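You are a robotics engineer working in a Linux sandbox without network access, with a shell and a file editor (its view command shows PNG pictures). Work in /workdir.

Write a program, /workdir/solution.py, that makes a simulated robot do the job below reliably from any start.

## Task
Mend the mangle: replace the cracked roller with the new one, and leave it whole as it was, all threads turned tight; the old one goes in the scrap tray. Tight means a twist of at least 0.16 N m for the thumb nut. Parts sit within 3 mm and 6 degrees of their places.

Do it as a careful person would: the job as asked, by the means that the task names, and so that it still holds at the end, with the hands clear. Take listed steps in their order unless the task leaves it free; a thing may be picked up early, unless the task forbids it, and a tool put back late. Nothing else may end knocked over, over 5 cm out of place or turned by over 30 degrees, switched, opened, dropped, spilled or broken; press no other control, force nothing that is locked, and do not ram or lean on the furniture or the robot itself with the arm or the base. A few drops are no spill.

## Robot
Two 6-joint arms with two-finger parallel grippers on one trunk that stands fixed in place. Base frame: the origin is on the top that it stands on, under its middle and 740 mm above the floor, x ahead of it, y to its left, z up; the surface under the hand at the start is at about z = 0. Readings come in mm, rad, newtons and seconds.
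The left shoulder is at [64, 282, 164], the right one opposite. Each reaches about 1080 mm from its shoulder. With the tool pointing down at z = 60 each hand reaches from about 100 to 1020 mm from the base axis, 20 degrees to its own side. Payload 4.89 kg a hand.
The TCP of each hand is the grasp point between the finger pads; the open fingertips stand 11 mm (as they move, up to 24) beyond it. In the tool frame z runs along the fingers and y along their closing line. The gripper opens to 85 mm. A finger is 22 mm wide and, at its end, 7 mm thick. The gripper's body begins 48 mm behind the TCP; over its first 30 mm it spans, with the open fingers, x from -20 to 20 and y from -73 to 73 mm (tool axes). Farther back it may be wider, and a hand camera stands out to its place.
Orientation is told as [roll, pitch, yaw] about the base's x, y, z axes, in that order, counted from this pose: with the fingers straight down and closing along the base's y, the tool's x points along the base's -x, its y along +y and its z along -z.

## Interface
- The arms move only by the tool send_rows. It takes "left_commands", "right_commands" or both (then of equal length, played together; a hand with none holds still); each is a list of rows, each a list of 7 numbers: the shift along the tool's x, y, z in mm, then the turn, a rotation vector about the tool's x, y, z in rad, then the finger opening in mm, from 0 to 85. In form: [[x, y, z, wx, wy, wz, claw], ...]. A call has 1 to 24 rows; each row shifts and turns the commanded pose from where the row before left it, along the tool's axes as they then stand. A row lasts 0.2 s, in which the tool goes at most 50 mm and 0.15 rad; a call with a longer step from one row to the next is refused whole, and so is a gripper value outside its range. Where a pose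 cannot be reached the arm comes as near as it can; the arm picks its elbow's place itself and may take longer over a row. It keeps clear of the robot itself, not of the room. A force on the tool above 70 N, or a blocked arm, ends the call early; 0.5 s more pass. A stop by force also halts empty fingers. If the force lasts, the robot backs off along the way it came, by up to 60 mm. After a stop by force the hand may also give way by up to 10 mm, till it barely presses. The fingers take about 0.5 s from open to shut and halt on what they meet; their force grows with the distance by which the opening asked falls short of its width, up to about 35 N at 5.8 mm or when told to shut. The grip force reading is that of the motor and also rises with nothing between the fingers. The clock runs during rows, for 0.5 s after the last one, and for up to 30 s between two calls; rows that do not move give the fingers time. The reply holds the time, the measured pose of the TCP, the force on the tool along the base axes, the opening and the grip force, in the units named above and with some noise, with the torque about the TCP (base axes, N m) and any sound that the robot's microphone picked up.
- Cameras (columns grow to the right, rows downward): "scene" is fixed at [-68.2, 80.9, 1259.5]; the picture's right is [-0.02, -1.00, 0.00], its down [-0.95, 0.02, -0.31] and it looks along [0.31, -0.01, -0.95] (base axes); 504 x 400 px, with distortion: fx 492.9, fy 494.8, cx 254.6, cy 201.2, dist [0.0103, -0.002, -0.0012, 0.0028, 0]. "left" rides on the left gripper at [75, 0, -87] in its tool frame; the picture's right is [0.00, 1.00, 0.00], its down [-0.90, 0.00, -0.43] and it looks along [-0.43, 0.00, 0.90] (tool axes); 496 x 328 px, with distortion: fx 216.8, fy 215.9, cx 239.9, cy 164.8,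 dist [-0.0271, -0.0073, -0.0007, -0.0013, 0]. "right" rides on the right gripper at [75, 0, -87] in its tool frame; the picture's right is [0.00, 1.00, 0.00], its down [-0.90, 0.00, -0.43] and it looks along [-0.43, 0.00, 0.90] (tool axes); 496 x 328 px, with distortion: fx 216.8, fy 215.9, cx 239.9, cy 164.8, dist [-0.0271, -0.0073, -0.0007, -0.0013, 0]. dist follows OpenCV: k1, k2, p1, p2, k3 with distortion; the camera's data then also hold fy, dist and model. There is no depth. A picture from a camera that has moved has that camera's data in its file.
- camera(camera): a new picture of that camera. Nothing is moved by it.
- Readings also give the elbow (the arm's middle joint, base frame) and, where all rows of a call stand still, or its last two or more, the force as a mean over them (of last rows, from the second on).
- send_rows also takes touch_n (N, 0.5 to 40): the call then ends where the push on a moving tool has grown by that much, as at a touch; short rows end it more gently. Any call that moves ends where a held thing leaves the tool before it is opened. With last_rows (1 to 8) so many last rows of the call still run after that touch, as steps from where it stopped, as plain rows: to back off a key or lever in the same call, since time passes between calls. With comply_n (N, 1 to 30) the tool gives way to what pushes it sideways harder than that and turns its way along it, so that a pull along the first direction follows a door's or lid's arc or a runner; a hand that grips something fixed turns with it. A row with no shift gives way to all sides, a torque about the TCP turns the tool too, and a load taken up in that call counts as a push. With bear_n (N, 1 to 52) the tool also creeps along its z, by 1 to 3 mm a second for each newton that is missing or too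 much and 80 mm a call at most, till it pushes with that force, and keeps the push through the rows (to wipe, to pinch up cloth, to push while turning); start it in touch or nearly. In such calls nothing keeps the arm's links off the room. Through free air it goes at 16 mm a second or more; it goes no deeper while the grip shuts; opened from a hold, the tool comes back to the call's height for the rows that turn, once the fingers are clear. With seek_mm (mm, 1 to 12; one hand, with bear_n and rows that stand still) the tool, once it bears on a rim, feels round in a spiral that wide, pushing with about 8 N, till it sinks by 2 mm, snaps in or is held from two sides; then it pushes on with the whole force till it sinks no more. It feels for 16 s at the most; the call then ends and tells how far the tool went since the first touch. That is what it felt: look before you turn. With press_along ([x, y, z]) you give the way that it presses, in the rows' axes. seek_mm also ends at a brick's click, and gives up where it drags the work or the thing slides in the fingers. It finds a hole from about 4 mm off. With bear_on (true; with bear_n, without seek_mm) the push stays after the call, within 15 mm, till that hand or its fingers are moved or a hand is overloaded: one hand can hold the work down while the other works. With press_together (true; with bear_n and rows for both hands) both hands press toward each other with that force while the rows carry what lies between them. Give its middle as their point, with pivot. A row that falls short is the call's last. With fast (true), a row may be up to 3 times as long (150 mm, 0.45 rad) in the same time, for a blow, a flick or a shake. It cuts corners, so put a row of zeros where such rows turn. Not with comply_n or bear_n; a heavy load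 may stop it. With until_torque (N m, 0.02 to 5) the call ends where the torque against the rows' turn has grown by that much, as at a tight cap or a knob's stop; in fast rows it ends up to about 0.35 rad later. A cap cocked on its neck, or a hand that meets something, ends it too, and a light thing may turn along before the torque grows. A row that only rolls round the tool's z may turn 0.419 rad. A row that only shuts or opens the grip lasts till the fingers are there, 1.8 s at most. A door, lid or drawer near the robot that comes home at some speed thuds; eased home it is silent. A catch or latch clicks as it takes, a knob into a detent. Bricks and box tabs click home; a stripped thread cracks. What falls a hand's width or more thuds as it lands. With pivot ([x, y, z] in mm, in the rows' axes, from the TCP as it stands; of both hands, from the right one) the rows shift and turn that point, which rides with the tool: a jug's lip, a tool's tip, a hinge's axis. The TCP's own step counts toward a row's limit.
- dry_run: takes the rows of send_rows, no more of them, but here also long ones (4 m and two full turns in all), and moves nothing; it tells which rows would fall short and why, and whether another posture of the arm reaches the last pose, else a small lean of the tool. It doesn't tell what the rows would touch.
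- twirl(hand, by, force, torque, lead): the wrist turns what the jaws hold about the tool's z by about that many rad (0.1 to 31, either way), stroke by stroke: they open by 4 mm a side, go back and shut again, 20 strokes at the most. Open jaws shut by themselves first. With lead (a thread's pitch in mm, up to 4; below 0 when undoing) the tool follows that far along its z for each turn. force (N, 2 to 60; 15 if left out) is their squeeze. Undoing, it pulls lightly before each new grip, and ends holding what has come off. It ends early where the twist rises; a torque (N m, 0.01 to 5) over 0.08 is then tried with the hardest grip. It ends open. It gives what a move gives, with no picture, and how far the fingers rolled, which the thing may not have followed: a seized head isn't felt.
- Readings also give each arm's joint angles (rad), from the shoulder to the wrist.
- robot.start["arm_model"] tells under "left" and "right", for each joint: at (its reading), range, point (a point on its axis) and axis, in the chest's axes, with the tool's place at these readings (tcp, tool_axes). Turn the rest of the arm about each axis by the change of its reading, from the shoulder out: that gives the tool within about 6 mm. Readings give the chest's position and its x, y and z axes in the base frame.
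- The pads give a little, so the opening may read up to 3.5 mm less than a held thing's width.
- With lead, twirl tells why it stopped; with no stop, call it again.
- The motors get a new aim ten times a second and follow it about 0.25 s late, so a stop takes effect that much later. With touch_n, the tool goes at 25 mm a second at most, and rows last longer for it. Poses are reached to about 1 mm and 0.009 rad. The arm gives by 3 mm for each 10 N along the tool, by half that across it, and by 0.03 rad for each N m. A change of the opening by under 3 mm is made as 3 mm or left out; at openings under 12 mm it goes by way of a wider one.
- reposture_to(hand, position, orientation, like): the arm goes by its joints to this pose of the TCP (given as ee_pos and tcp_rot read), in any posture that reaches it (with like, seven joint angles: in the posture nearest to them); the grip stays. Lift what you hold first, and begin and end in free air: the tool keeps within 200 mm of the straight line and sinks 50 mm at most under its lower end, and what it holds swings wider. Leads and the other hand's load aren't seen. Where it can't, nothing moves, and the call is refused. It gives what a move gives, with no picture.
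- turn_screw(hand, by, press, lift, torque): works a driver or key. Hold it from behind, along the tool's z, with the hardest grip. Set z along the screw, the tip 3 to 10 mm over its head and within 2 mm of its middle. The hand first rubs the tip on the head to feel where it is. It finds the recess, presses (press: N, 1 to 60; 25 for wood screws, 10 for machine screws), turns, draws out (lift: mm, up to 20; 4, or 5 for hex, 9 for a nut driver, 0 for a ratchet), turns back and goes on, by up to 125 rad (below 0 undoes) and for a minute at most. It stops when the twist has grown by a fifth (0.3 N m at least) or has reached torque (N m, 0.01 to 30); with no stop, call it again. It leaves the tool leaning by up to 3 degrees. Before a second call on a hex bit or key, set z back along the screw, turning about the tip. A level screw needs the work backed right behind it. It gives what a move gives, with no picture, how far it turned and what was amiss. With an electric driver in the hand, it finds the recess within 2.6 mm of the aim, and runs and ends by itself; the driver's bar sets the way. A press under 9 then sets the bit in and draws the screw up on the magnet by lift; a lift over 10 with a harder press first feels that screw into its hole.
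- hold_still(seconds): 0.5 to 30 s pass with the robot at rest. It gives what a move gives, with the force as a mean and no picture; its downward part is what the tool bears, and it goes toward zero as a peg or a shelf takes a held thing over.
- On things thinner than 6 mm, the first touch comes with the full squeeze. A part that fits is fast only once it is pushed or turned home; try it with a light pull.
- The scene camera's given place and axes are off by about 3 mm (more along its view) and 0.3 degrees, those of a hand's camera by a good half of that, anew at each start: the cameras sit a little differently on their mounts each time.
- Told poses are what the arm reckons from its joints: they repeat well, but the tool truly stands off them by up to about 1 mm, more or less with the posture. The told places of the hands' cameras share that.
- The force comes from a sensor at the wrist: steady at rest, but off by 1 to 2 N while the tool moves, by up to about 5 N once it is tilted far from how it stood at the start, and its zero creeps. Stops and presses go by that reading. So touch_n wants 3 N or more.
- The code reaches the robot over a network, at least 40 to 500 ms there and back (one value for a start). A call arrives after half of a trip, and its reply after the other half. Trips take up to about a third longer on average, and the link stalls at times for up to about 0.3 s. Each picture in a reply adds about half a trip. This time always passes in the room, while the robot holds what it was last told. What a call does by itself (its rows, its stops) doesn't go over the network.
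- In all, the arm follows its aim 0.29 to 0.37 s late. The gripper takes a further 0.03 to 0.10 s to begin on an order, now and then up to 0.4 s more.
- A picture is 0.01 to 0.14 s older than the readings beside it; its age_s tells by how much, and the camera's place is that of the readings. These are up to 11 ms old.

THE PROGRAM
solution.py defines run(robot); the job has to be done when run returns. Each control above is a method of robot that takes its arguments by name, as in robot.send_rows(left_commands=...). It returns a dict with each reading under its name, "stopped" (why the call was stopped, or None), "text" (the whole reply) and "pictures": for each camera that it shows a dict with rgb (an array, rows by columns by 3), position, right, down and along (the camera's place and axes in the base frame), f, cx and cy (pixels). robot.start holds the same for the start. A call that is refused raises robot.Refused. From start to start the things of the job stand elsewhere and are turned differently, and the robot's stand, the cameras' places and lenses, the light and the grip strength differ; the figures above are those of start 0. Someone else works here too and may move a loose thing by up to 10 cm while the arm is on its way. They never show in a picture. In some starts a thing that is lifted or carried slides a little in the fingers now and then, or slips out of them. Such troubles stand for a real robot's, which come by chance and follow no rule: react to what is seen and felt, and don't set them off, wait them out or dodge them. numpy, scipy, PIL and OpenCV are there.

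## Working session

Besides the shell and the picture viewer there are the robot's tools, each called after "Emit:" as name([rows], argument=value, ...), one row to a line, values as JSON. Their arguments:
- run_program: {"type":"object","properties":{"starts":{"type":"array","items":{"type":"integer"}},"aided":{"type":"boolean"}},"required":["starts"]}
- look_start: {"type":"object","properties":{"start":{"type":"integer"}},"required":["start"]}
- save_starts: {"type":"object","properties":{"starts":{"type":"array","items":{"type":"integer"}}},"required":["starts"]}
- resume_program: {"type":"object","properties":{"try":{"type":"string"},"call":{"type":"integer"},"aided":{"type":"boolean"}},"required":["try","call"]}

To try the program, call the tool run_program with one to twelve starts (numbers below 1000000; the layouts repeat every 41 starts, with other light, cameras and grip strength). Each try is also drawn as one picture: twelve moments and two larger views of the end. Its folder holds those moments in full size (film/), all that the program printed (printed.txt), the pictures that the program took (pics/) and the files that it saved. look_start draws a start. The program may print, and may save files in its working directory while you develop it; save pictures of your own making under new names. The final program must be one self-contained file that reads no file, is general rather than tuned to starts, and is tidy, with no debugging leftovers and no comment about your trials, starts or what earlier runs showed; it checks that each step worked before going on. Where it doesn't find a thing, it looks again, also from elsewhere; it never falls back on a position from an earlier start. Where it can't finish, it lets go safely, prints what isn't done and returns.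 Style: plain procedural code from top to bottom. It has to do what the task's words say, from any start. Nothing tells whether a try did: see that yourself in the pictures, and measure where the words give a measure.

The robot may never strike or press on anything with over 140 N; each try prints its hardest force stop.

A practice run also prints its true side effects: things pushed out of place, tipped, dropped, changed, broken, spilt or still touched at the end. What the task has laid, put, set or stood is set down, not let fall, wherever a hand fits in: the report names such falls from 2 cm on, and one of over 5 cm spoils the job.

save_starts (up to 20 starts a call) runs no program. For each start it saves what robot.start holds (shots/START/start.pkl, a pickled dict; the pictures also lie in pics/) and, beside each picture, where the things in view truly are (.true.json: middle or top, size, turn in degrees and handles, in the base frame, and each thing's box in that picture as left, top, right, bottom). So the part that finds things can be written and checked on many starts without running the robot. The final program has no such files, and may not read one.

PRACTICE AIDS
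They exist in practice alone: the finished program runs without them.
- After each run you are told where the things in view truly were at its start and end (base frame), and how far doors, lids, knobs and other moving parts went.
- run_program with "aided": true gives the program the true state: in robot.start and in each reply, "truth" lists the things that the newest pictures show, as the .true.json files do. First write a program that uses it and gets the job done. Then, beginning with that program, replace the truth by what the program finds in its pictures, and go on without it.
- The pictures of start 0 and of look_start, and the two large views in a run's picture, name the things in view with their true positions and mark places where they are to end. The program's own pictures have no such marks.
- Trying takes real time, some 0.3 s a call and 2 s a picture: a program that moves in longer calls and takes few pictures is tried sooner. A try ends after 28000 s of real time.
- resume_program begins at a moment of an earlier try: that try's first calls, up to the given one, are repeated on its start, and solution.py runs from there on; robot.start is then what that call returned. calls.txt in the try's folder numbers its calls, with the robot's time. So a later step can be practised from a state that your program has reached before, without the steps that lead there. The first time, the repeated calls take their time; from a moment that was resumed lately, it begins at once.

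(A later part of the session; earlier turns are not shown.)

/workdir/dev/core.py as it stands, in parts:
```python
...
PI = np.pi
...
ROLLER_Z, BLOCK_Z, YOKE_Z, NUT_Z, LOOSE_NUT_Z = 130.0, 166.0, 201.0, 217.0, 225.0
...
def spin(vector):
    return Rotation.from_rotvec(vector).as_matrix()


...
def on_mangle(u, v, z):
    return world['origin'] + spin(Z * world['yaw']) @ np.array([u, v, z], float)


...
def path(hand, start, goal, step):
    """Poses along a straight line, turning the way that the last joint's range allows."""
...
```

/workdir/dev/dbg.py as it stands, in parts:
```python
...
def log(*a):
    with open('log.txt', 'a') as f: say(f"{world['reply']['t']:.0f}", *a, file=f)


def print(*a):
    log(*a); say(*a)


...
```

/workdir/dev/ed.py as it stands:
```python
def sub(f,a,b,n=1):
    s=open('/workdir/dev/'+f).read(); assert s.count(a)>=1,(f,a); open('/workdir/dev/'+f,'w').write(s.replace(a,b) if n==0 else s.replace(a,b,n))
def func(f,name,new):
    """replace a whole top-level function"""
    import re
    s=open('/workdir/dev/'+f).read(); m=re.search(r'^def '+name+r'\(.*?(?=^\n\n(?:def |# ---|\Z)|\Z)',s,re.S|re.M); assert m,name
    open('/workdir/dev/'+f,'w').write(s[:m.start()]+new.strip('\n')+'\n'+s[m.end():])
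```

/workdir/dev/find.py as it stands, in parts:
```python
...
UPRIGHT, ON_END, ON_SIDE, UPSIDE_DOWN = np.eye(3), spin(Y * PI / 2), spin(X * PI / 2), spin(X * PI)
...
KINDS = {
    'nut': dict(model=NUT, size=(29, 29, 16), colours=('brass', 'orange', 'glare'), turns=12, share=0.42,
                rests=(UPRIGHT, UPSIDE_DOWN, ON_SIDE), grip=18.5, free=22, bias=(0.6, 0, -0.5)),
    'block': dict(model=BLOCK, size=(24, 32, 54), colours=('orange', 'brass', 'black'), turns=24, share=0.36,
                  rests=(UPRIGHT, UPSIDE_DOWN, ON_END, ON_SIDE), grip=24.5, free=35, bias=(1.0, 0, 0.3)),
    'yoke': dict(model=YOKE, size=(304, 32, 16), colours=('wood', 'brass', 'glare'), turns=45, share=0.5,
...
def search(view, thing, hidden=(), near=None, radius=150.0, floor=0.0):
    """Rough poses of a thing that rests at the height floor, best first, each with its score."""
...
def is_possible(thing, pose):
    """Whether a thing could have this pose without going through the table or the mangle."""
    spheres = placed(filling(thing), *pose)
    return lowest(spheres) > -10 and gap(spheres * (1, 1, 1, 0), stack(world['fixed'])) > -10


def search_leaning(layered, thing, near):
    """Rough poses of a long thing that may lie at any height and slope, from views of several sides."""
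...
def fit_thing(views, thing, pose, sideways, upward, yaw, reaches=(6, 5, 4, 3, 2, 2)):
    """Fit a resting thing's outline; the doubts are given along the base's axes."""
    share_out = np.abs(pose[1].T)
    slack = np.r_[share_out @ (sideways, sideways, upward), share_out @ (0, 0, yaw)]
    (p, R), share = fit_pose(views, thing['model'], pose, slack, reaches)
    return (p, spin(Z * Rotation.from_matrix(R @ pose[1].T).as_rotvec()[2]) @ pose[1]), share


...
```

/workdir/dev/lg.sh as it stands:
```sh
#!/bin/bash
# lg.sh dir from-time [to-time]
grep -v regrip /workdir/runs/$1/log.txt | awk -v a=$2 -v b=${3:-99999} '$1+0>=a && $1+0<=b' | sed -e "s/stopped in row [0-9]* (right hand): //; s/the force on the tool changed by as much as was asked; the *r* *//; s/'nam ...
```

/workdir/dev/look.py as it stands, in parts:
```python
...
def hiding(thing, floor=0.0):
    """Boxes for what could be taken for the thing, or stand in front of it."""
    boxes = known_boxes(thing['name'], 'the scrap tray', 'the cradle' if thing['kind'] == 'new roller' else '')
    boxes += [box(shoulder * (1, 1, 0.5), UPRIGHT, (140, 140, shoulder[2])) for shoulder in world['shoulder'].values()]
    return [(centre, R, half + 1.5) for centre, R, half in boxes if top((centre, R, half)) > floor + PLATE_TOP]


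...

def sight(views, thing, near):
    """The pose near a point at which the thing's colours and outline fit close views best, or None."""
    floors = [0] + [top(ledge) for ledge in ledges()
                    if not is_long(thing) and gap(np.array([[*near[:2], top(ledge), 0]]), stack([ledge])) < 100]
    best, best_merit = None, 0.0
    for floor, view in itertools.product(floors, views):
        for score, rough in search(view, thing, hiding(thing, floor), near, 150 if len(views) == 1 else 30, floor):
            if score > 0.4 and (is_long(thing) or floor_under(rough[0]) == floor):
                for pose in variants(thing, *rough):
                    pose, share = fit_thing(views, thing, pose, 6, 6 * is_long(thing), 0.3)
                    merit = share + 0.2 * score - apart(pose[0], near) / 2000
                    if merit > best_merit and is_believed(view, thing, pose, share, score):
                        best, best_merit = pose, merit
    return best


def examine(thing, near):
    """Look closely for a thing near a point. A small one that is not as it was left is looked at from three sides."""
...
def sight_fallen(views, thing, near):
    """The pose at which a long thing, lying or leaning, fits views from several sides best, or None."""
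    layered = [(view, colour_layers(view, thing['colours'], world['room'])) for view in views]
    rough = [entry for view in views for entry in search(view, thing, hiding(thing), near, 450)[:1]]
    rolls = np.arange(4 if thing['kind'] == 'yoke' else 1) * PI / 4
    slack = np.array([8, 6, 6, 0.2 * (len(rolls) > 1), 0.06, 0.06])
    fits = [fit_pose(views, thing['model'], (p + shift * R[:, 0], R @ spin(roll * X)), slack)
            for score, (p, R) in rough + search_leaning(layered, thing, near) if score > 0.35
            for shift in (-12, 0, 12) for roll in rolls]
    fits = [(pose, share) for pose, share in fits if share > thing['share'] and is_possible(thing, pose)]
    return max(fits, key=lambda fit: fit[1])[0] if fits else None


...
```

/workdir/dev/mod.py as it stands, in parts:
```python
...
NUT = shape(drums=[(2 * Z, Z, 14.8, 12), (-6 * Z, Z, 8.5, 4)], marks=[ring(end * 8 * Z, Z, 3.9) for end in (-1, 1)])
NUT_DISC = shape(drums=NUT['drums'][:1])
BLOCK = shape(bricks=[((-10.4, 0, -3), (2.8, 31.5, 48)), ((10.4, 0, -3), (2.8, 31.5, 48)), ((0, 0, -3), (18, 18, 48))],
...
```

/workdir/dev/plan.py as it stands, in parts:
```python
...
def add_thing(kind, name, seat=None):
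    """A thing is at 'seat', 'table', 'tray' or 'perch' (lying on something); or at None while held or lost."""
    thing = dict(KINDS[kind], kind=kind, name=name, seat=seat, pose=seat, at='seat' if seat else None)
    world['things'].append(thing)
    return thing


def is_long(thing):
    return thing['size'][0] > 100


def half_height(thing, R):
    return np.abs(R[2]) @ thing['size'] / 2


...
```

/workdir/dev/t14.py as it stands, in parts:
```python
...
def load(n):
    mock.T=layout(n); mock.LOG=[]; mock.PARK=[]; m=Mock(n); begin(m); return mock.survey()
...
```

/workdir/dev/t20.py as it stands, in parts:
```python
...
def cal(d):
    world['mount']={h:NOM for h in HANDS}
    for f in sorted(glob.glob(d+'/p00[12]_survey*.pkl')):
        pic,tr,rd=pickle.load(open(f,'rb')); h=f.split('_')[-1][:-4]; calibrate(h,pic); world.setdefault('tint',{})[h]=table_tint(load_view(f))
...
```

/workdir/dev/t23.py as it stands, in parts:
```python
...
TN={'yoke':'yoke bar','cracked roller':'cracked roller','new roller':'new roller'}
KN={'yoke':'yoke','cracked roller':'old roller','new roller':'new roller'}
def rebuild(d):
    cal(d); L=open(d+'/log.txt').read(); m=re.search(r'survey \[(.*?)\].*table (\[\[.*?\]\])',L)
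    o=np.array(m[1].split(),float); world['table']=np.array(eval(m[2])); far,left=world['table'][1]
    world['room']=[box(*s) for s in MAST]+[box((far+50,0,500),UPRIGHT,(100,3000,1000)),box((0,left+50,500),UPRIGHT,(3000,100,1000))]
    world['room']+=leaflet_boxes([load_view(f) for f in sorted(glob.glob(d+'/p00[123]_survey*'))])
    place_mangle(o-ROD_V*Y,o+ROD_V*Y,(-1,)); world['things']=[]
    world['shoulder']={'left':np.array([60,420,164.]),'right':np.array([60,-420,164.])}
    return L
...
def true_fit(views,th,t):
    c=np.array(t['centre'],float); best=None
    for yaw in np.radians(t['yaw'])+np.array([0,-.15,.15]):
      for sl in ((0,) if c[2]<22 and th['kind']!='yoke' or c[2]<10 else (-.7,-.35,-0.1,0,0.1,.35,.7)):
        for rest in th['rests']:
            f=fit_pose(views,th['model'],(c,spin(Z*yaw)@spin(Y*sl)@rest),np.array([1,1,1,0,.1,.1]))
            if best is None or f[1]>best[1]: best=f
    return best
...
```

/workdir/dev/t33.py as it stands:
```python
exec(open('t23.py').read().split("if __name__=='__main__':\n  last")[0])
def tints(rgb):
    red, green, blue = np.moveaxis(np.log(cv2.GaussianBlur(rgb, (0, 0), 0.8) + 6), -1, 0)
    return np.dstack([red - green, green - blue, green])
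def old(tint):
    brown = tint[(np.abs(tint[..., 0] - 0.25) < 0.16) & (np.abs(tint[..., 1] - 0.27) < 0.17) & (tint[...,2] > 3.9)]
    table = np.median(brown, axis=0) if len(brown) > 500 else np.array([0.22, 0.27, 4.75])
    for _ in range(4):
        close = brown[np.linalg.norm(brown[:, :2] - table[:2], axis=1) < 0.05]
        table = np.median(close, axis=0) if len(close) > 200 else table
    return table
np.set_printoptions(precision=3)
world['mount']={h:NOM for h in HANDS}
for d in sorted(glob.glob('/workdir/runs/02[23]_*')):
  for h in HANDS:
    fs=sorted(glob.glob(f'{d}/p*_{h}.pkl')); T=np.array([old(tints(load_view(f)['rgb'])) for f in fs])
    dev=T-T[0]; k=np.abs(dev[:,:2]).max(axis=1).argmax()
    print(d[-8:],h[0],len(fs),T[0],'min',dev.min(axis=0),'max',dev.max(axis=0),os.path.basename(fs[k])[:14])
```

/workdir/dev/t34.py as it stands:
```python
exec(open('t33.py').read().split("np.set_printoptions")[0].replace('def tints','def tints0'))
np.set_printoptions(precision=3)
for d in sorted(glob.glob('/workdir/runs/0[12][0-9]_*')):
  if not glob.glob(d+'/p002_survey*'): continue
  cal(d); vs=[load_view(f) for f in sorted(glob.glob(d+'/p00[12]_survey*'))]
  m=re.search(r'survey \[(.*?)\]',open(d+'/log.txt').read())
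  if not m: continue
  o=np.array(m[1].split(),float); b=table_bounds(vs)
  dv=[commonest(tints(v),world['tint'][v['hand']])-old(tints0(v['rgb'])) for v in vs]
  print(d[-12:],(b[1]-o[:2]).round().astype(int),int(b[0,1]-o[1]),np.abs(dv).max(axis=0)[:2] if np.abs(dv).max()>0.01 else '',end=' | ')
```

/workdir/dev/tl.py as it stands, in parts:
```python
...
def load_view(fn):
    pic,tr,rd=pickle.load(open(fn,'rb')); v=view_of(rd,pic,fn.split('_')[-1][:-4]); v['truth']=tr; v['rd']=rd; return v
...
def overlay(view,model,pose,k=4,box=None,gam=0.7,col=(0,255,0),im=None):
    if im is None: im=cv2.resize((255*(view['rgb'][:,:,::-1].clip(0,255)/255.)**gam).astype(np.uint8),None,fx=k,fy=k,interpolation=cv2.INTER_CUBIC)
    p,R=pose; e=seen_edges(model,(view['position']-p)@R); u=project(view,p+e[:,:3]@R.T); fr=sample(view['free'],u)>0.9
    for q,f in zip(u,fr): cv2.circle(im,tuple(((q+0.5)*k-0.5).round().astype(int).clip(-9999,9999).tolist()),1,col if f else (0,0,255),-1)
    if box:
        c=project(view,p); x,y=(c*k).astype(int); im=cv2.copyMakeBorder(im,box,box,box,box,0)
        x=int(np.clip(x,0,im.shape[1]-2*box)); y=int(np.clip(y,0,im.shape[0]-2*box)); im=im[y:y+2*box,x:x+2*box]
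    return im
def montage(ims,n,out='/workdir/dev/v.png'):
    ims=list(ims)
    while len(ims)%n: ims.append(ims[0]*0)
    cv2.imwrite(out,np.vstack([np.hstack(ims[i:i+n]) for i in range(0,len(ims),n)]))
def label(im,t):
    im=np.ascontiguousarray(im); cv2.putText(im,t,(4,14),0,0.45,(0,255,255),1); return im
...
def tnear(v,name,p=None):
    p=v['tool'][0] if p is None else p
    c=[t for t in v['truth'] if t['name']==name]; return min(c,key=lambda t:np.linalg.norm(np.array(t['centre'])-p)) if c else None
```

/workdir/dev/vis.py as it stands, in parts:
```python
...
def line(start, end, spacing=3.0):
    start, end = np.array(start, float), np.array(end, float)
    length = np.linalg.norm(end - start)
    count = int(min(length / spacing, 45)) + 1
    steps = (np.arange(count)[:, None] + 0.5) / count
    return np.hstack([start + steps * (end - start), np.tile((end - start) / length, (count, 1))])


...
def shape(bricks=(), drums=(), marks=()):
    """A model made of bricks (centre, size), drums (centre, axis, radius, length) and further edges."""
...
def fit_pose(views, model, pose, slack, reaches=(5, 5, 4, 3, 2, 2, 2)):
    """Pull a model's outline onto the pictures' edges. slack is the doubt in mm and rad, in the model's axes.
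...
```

```bash
cd /workdir/dev; sed -i "s#runs/0\[12\]\[0-9\]_\*#runs/0[12][0-9]_*#; s#if not glob.glob(d+'/p002_survey\*'): continue#if not glob.glob(d+'/p002_survey*') or not os.path.exists(d+'/log.txt'): continue#" t34.py; python3 t34.py; echo; W=200 ./lg.sh 023_start93 1030 1104;
cat > t35.py <<'EOF'
exec(open('t23.py').read().split("if __name__=='__main__':\n  last")[0])
d=sys.argv[1]; rebuild(d); th=KINDS['nut']; ims=[]; ims2=[]; ims0=[]
vs=[load_view(glob.glob(f'{d}/p{int(k):03d}_*')[0]) for k in sys.argv[2:]]
for v in vs:
    t=tnear(v,'thumb nut'); c=np.array(t['centre'],float); k=int(np.linalg.norm(c-v['position'])/18)
    for R,l in ((UPRIGHT,ims),(UPSIDE_DOWN,ims2)):
        pose,sh=fit_pose([v],NUT,(c,R),np.array([4,4,0,0,0,0]))
        l.append(label(overlay(v,NUT,pose,k,120),f'{sh:.2f} {pose[0]-c}'))
    ims0.append(overlay(v,shape(marks=[line((99,0,0),(99,1,0))]),(c,R),k,120))
montage(ims0+ims+ims2,len(vs))
EOF
python3 t35.py /workdir/runs/023_start93 44 45 46 47 48
```

```text
s/017_start0 [451 796] -792  | /017_start39 [451 800] -791  | s/018_start1 [452 798] -784  | /018_start14 [455 805] -794  | /018_start30 [447 798] -790  | /018_start32 [453 791] -791  | /018_start33 [450 768] -790  | /018_start37 [452 789] -792  | /018_start39 [452 800] -791  | s/018_start4 [450 797] -792  | /018_start40 [449 799] -786  | s/018_start5 [454 795] -792  | s/018_start7 [445 804] -790  | s/018_start9 [449 803] -787  | /019_start10 [450 805] -789  | /019_start11 [452 799] -794  | /019_start12 [450 803] -789  | /019_start13 [448 802] -790  | /019_start15 [450 801] -791  | /019_start16 [449 796] -792  | /019_start17 [454 803] -791  | s/019_start2 [450 800] -792  | /019_start20 [452 797] -791  | s/019_start3 [451 800] -794  | s/019_start6 [449 797] -789  | s/019_start8 [449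 798] -791  | s/020_start0 [450 796] -791  | /020_start10 [449 805] -788  | /020_start12 [450 803] -789  | /020_start13 [448 802] -789  | /020_start15 [446 801] -792  | /020_start18 [445 792] -784  | s/020_start2 [449 801] -794  | /020_start21 [450 797] -791  | /020_start25 [445 796] -788  | s/020_start3 [450 800] -796  | s/020_start6 [449 798] -789  | s/020_start8 [451 798] -792  | s/021_start0 [452 796] -792  | /021_start10 [449 805] -788  | /021_start12 [450 803] -790  | /021_start13 [448 801] -789  | /021_start15 [446 801] -792  | /021_start18 [445 791] -785  | s/021_start2 [450 800] -793  | /021_start21 [452 797] -792  | /021_start25 [446 794] -789  | s/021_start3 [451 800] -794  | s/021_start6 [450 798] -789  | s/021_start8 [448 797] -791  | /022_start60 [448 796] -790  | /022_start63 [450 798] -789  | /022_start64 [451 796] -789  | /022_start65 [448 799] -792  | /022_start67 [450 802] -790  | /022_start68 [450 800] -789  | /022_start69 [454 802] -788  | /022_start70 [450 798] -792  | /022_start72 [448 796] -790  | /022_start75 [450 800] -787  | /022_start76 [452 802] -793  | /022_start77 [449 800] -795  | 023_start102 [456 802] -786  | 023_start112 [449 800] -795  | 023_start114 [454 796] -789  | /023_start69 [452 800] -788  | /023_start83 [449 799] -784 [0.142 0.105] | /023_start86 [450 799] -789  | /023_start87 [448 797] -792  | /023_start89 [447 801] -788  | /023_start91 [450 802] -789  | /023_start93 [448 798] -789  | /023_start96 [450 801] -789  | /023_start98 [449 801] -789  | 
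1030 DROPPED left nut r [348.5, 186.3, 289.6] [0.004, -0.003, -0.003] F[-0.3, 0.1, -0.3] op 0.0 
1038 plan left nut seat NONE 0.0s
1038 plan left nut table right [347.8 186.7 243.5] [ 0. 0. -0.] jaw 45 off [ 0. 0. 18.5] way [[0, 0, 24]] 0.2s
1050 take p42 False r [347.6, 186.5, 288.3] [-0.002, -0.002, -0.003] F[-0.2, 0.5, -0.1] op 45.2 
1050 plan left nut seat NONE 0.0s
1050 plan left nut table right [347.8 186.7 243.5] [ 0. 0. -30.] jaw 45 off [ 0. 0. 18.5] way [[0, 0, 24]] 0.4s
1062 take p42 False r [347.7, 186.7, 288.4] [0, -0.002, -0.527] F[0.2, 0.1, 0.5] op 45.2 
1066 sight p43 x1 left nut [347.8 186.7 10. ] -> [484. 141.9 14.5] yaw -10.2 z [-0.2 -1. 0. ] | err [3. 2.9 6.5] tyaw -149.0 tilt 180 0.3s
1071 sight p44 x1 left nut [484. 141.9 14.5] -> [480.4 139.4 8. ] yaw -8.2 z [0. 0. 1.] | err [-0.6 0.4 -0. ] tyaw -149.0 tilt 180 0.3s
1077 sight p45 x2 left nut [480.4 139.4 8. ] -> [480.9 139.2 8. ] yaw 73.5 z [0. 0. 1.] | err [-0.1 0.2 0. ] tyaw -149.0 tilt 180 0.7s
1088 sight p46 x3 left nut [480.9 139.2 8. ] -> [481.2 138.9 8. ] yaw 136.5 z [0. 0. 1.] | err [ 0.2 -0.1 0. ] tyaw -149.0 tilt 180 1.4s
1088 plan left nut seat right [481.2 138.9 26.5] [ 0. 0. 136.5] jaw 45 off [ 0. 0. 18.5] way [[0, 0, 45]] 0.0s
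1104 take p47 True [480.9 138.9 8. ] yaw -43.5 z [0. 0. 1.] | err [-0.1 -0.1 0. ] tyaw -149.0 tilt 180 r [481, 138.5, 71.2] [-0.005, -0.002, 2.384] F[-0.2, 0.3, -0.4] op 28.1 
```

View /workdir/dev/v.png

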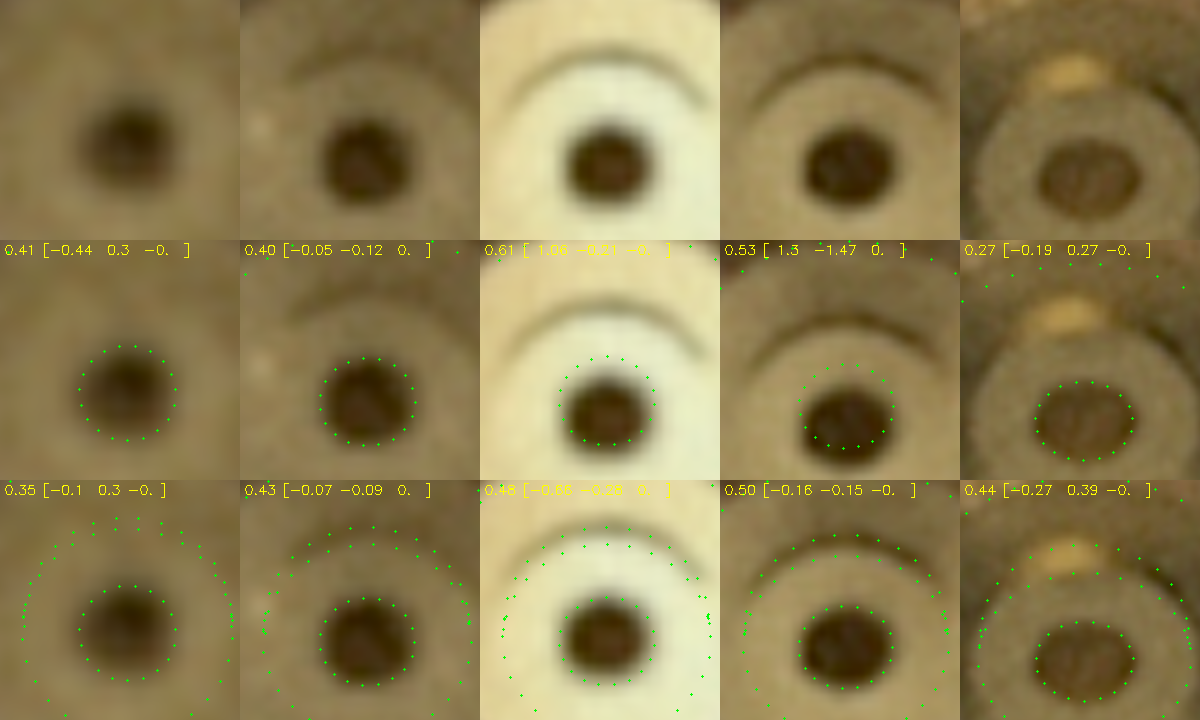

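```bash
cd /workdir/dev; cat > t36.py <<'EOF'
exec(open('t23.py').read().split("if __name__=='__main__':\n  last")[0])
BOSS=shape(drums=[(6*Z,Z,8.5,4)]); out=[]
for d in sorted(glob.glob('/workdir/runs/0[12][0-9]_*')):
  if not glob.glob(d+'/p002_survey*') or not os.path.exists(d+'/log.txt'): continue
  cal(d); L=open(d+'/log.txt').read()
  for m in re.finditer(r'sight p(\d+) x(\d) the \w+ nut .*-> \[(.*?)\] .*err \[(.*?)\] tyaw \S+ tilt (\d+)|take p(\d+) \w+ \[(.*?)\] .*err \[(.*?)\] tyaw \S+ tilt (\d+).* op 2[78]',L):
    k,p,e,tilt=(m[1],m[3],m[4],m[5]) if m[1] else (m[6],m[7],m[8],m[9]); p=np.array(p.split(),float); e=np.array(e.split(),float); tilt=int(tilt)
    if 10<tilt<170 or np.linalg.norm(e)>4 or p[2]>25: continue
    f=glob.glob(f'{d}/p{int(k):03d}_*')[0]; v=load_view(f)
    s=[fit_pose([v],BOSS,(p,UPRIGHT),np.array([w,w,0,0,0,0]),r)[1] for w,r in ((0,(2,)),(1,(2,2)),(0.5,(1.5,1.5)))]
    out.append((d[-11:],int(k),m[2] or 't',tilt>90,np.linalg.norm(p-v['position']),*s))
pickle.dump(out,open('boss.pkl','wb'))
EOF
python3 t36.py; python3 - <<'EOF'
import pickle,numpy as np
np.set_printoptions(precision=2,suppress=True,linewidth=200)
o=pickle.load(open('/workdir/dev/boss.pkl','rb'))
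for kind in '123t':
  for inv in (False,True):
    a=np.array([x[4:] for x in o if x[2]==kind and x[3]==inv])
    if len(a): print(kind,inv,len(a),'dist',np.median(a[:,0]).round(),*[np.percentile(a[:,i],[0,10,50,90,100]) for i in (1,2,3)])
EOF
```

```text
1 False 159 dist 289.0 [0.   0.   0.   0.02 0.06] [0.   0.   0.   0.02 0.06] [0.   0.   0.   0.02 0.06]
1 True 7 dist 289.0 [0.03 0.04 0.19 0.27 0.3 ] [0.03 0.04 0.2  0.31 0.31] [0.03 0.04 0.19 0.28 0.29]
2 False 15 dist 202.0 [0.   0.   0.01 0.02 0.02] [0.   0.   0.01 0.02 0.03] [0.   0.   0.01 0.02 0.02]
2 True 4 dist 202.0 [0.2  0.21 0.21 0.31 0.34] [0.22 0.22 0.23 0.33 0.38] [0.21 0.21 0.22 0.32 0.36]
3 False 15 dist 202.0 [0.   0.   0.01 0.02 0.02] [0.   0.   0.01 0.02 0.02] [0.   0.   0.01 0.02 0.02]
3 True 4 dist 202.0 [0.16 0.18 0.26 0.33 0.35] [0.16 0.19 0.27 0.34 0.35] [0.16 0.18 0.26 0.33 0.35]
t False 31 dist 168.0 [0.   0.   0.01 0.02 0.06] [0.   0.   0.01 0.02 0.06] [0.   0.   0.01 0.02 0.06]
t True 3 dist 169.0 [0.26 0.27 0.32 0.43 0.46] [0.3  0.3  0.33 0.43 0.46] [0.29 0.29 0.32 0.43 0.46]
```

```bash
cd /workdir/dev; cat > /tmp/e.py <<'EOF'
exec(open('ed.py').read())
sub('mod.py',"NUT_DISC = shape(drums=NUT['drums'][:1])","NUT_DISC, NUT_BOSS = (shape(drums=[drum]) for drum in NUT['drums'])")
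sub('look.py','''def sight(views, thing, near):''','''def which_way_up(views, nut, p):
    """The pose of a nut that lies flat: upside down if its boss shows."""
    boss = fit_pose(views, NUT_BOSS, (p, UPSIDE_DOWN), np.array([1, 1, 0, 0, 0, 0]), (2, 2))[1]
    return fit_thing(views, nut, (p, UPSIDE_DOWN if boss > 0.09 else UPRIGHT), 1, 0, 0, (2, 2))[0]


def sight(views, thing, near):''')
sub('look.py','''                        best, best_merit = pose, merit
    return best
''','''                        best, best_merit = pose, merit
    if best and thing['kind'] == 'nut' and abs(best[1][2, 2]) > 0.7:
        return which_way_up(views, thing, best[0])
    return best
''')
sub('look.py',"fit_thing(views, thing, pose, 6, 6 * is_long(thing), 0.3)","fit_thing(views, thing, pose, 6, 6 * (thing['kind'] == 'new roller'), 0.3)")
sub('find.py','''    return (p, spin(Z * Rotation.from_matrix(R @ pose[1].T).as_rotvec()[2]) @ pose[1]), share''','''    R = spin(Z * Rotation.from_matrix(R @ pose[1].T).as_rotvec()[2]) @ pose[1]
    return (np.r_[p[:2], max(p[2], half_height(thing, R))], R), share''')
EOF
python3 /tmp/e.py; grep -n "trace\|DROPPED\|Stopped" ../runs/023_start91/log.txt ../runs/023_start69/log.txt | cut -c1-260
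```

```text
../runs/023_start91/log.txt:56:518   trace p11 the cracked roller [ 319.7 -295.8   24.7] -> [ 320.6 -299.4   21. ] yaw 0.6 z [0. 0. 1.] | err [-0.4 -0.4 -4. ] tyaw -179.0 tilt 13 table axis [1.0, 0.01, 0.0] 5.1s
../runs/023_start91/log.txt:63:568 DROPPED the new roller r [299.5, 50.3, 290.7] [0.004, 0.005, 1.574] F[0.1, 0.7, -1.0] T[-0.09, 0.01, -0.01] op 0.0 
../runs/023_start91/log.txt:64:606   trace p18 the new roller [299.4  50.2 277.7] -> None {'name': 'new roller', 'centre': [297.0, 51.0, 130.0], 'size': [228.0, 42.0, 42.0], 'yaw': -90.0, 'tilt': 56, 'foot_top_z': [101.0, 159.0]} 6.2s
../runs/023_start91/log.txt:66:807   trace p35 the new roller [ 188.3 -147.3   21. ] -> None {'name': 'new roller', 'centre': [297.0, 51.0, 130.0], 'size': [228.0, 42.0, 42.0], 'yaw': -90.0, 'tilt': 56, 'foot_top_z': [101.0, 159.0]} 5.7s
../runs/023_start91/log.txt:67:843   trace p39 the new roller [ 246.4 -135.8   21. ] -> None {'name': 'new roller', 'centre': [297.0, 51.0, 130.0], 'size': [228.0, 42.0, 42.0], 'yaw': -90.0, 'tilt': 56, 'foot_top_z': [101.0, 159.0]} 5.2s
../runs/023_start91/log.txt:68:880   trace p43 the new roller [ 267.2 -134.5   21. ] -> None {'name': 'new roller', 'centre': [297.0, 51.0, 130.0], 'size': [228.0, 42.0, 42.0], 'yaw': -90.0, 'tilt': 56, 'foot_top_z': [101.0, 159.0]} 4.6s
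../runs/023_start91/log.txt:69:913   trace p47 the new roller [ 162.2 -150.    21. ] -> None {'name': 'new roller', 'centre': [297.0, 51.0, 130.0], 'size': [228.0, 42.0, 42.0], 'yaw': -90.0, 'tilt': 56, 'foot_top_z': [101.0, 159.0]} 5.8s
../runs/023_start91/log.txt:70:1028   trace p58 the new roller [184.3  43.7  21. ] -> None {'name': 'new roller', 'centre': [297.0, 51.0, 130.0], 'size': [228.0, 42.0, 42.0], 'yaw': -90.0, 'tilt': 56, 'foot_top_z': [101.0, 159.0]} 7.4s
../runs/023_start91/log.txt:71:1067   trace p62 the new roller [183.4  22.4  21. ] -> None {'name': 'new roller', 'centre': [297.0, 51.0, 130.0], 'size': [228.0, 42.0, 42.0], 'yaw': -90.0, 'tilt': 56, 'foot_top_z': [101.0, 159.0]} 7.0s
../runs/023_start91/log.txt:72:1105   trace p66 the new roller [183.8  68.2  21. ] -> None {'name': 'new roller', 'centre': [297.0, 51.0, 130.0], 'size': [228.0, 42.0, 42.0], 'yaw': -90.0, 'tilt': 56, 'foot_top_z': [101.0, 159.0]} 7.8s
../runs/023_start91/log.txt:73:1144   trace p70 the new roller [ 107.8 -117.6   21. ] -> None {'name': 'new roller', 'centre': [297.0, 51.0, 130.0], 'size': [228.0, 42.0, 42.0], 'yaw': -90.0, 'tilt': 56, 'foot_top_z': [101.0, 159.0]} 8.2s
../runs/023_start91/log.txt:74:1263 Stopped: the new roller is not to be found. Not done: the new roller (seat), the right block (seat), the left block (seat), the yoke (seat), the right nut (seat), the right nut (tightened), the left nut (seat), the left nut 
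../runs/023_start69/log.txt:56:493   trace p11 the cracked roller [ 371.2 -297.3   25.3] -> [ 370.9 -301.9   21. ] yaw 1.6 z [0. 0. 1.] | err [-0.1  0.1 -4. ] tyaw -178.0 tilt 18 table axis [1.0, 0.03, 0.0] 5.6s
../runs/023_start69/log.txt:63:543 DROPPED the new roller r [349.5, 50.0, 289.4] [-0.002, 0.004, 1.564] F[-0.0, 0.2, 0.5] T[-0.04, -0.01, 0.0] op 0.0 
../runs/023_start69/log.txt:64:580   trace p18 the new roller [349.5  50.  281.4] -> [348.5  50.  130. ] yaw 89.9 z [0. 0. 1.] | err [-0.5 -1.   0. ] tyaw -90.0 tilt 31 seat axis [0.0, 1.0, 0.0] 6.3s
../runs/023_start69/log.txt:83:744 DROPPED the right block r [347.7, -49.6, 315.0] [0.0, 0.0, -1.571] F[-0.1, -0.1, 0.4] T[0.0, 0.0, 0.0] op 0.0 
../runs/023_start69/log.txt:107:899 DROPPED the yoke r [349.3, 49.2, 289.7] [-0.002, -0.002, 1.569] F[-0.1, 0.4, 0.7] T[-0.09, -0.03, 0.0] op 0.0 
../runs/023_start69/log.txt:108:934   trace p38 the yoke [349.3  49.2 271.9] -> None {'name': 'yoke bar', 'centre': [59.0, 31.0, 17.0], 'size': [304.0, 32.0, 16.0], 'yaw': -94.0, 'tilt': 82, 'foot_top_z': [0.0, 34.0]} 6.7s
../runs/023_start69/log.txt:109:982   trace p44 the yoke [63.2 73.1 16. ] -> None {'name': 'yoke bar', 'centre': [59.0, 31.0, 17.0], 'size': [304.0, 32.0, 16.0], 'yaw': -94.0, 'tilt': 82, 'foot_top_z': [0.0, 34.0]} 6.8s
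../runs/023_start69/log.txt:110:1018   trace p48 the yoke [ 66.  114.7  16. ] -> None {'name': 'yoke bar', 'centre': [59.0, 31.0, 17.0], 'size': [304.0, 32.0, 16.0], 'yaw': -94.0, 'tilt': 83, 'foot_top_z': [0.0, 34.0]} 6.4s
../runs/023_start69/log.txt:111:1140   trace p60 the yoke [412.7 840.4  16. ] -> [148.3 836.   16. ] yaw 0.2 z [ 0. -1.  0.] | err [ 89.3 805.   -1. ] tyaw -94.0 tilt 83 table axis [1.0, 0.0, 0.0] 6.9s
../runs/023_start69/log.txt:114:1140 Stopped: the yoke lies where it cannot be taken. Not done: the yoke (seat), the right nut (seat), the right nut (tightened), the left nut (seat), the left nut (tightened)
```

```bash
cd /workdir/dev; cat > /tmp/e.py <<'EOF'
exec(open('ed.py').read())
sub('look.py','''    rough = [entry for view in views for entry in search(view, thing, hiding(thing), near, 450)[:1]]
''','''    rough = [entry for view in views for entry in search(view, thing, hiding(thing), near, 450)[:1]]
    rough += search_leaning(layered, thing, near)
''')
sub('look.py',"for score, (p, R) in rough + search_leaning(layered, thing, near) if score > 0.35","for score, (p, R) in rough if score > 0.35")
EOF
python3 /tmp/e.py; cat > t37.py <<'EOF'
exec(open('t23.py').read().split("if __name__=='__main__':\n  last")[0])
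d=sys.argv[1]; rebuild(d); name=sys.argv[2]; ims=[]
th=add_thing(KN[name],'the '+name,(on_mangle(0,0,YOKE_Z if name=='yoke' else ROLLER_Z),spin(Z*PI/2)))
for k in map(int,sys.argv[3:]):
    fs=[glob.glob(f'{d}/p{j:03d}_*')[0] for j in range(k-3,k+1)]; fs=[f for f in fs if 'trace' in f]; views=[load_view(f) for f in fs]
    t=[x for v in views for x in v['truth'] if x['name']==TN[name]][-1]; pose,share=true_fit(views,th,t); near=np.mean([v['tool'][0] for v in views],axis=0)
    print(k,len(views),'true',pose[0],round(share,2),'possible',is_possible(th,pose),[round(fit_pose([v],th['model'],pose,np.zeros(6),(2,))[1],2) for v in views])
    print('  rough',[(round(s,2),p.round()) for v in views for s,(p,R) in search(v,th,hiding(th),near,450)[:1]])
    print('  seat',fit_pose(views,th['model'],th['seat'],np.array([8,6,6,0,.06,.06]))[::-1][0],'->',(sight_fallen(views,th,near) or [None])[0])
    ims+=[overlay(v,th['model'],pose,1) for v in views]+[views[0]['rgb'].astype(np.uint8)*0]*(4-len(views))
montage(ims,4)
EOF
python3 t37.py ../runs/023_start91 'new roller' 18; python3 t37.py ../runs/023_start69 yoke 38 44 48
```

```text
18 4 true [297.14  50.73 129.37] 0.56 possible True [np.float64(0.57), np.float64(0.48), np.float64(0.61), np.float64(0.59)]
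  rough [(np.float32(0.33), array([261.,  11.,  21.])), (np.float32(0.74), array([187.,  49.,  21.]))]
  seat 0.5767895697527329 -> None
38 4 true [59.62 30.99 16.35] 0.32 possible True [np.float64(0.29), np.float64(0.34), np.float64(0.35), np.float64(0.25)]
  rough [(np.float32(0.57), array([55., 34., 16.])), (np.float32(0.47), array([442., 358.,   8.])), (np.float32(0.47), array([438., 368.,   8.])), (np.float32(0.57), array([58., 32., 16.]))]
  seat 0.14279049603655583 -> None
44 4 true [59.8  30.9  16.95] 0.33 possible True [np.float64(0.3), np.float64(0.4), np.float64(0.44), np.float64(0.2)]
  rough [(np.float32(0.81), array([59., 34., 16.])), (np.float32(0.8), array([58., 31., 16.])), (np.float32(0.73), array([59., 29., 16.])), (np.float32(0.75), array([61., 31., 16.]))]
  seat 0.1694506697715343 -> None
48 4 true [60.09 30.76 16.89] 0.34 possible True [np.float64(0.32), np.float64(0.38), np.float64(0.45), np.float64(0.24)]
  rough [(np.float32(0.74), array([60., 30., 16.])), (np.float32(0.78), array([59., 34., 16.])), (np.float32(0.75), array([60., 28., 16.])), (np.float32(0.78), array([61., 30., 16.]))]
  seat 0.14117332572540414 -> None
```

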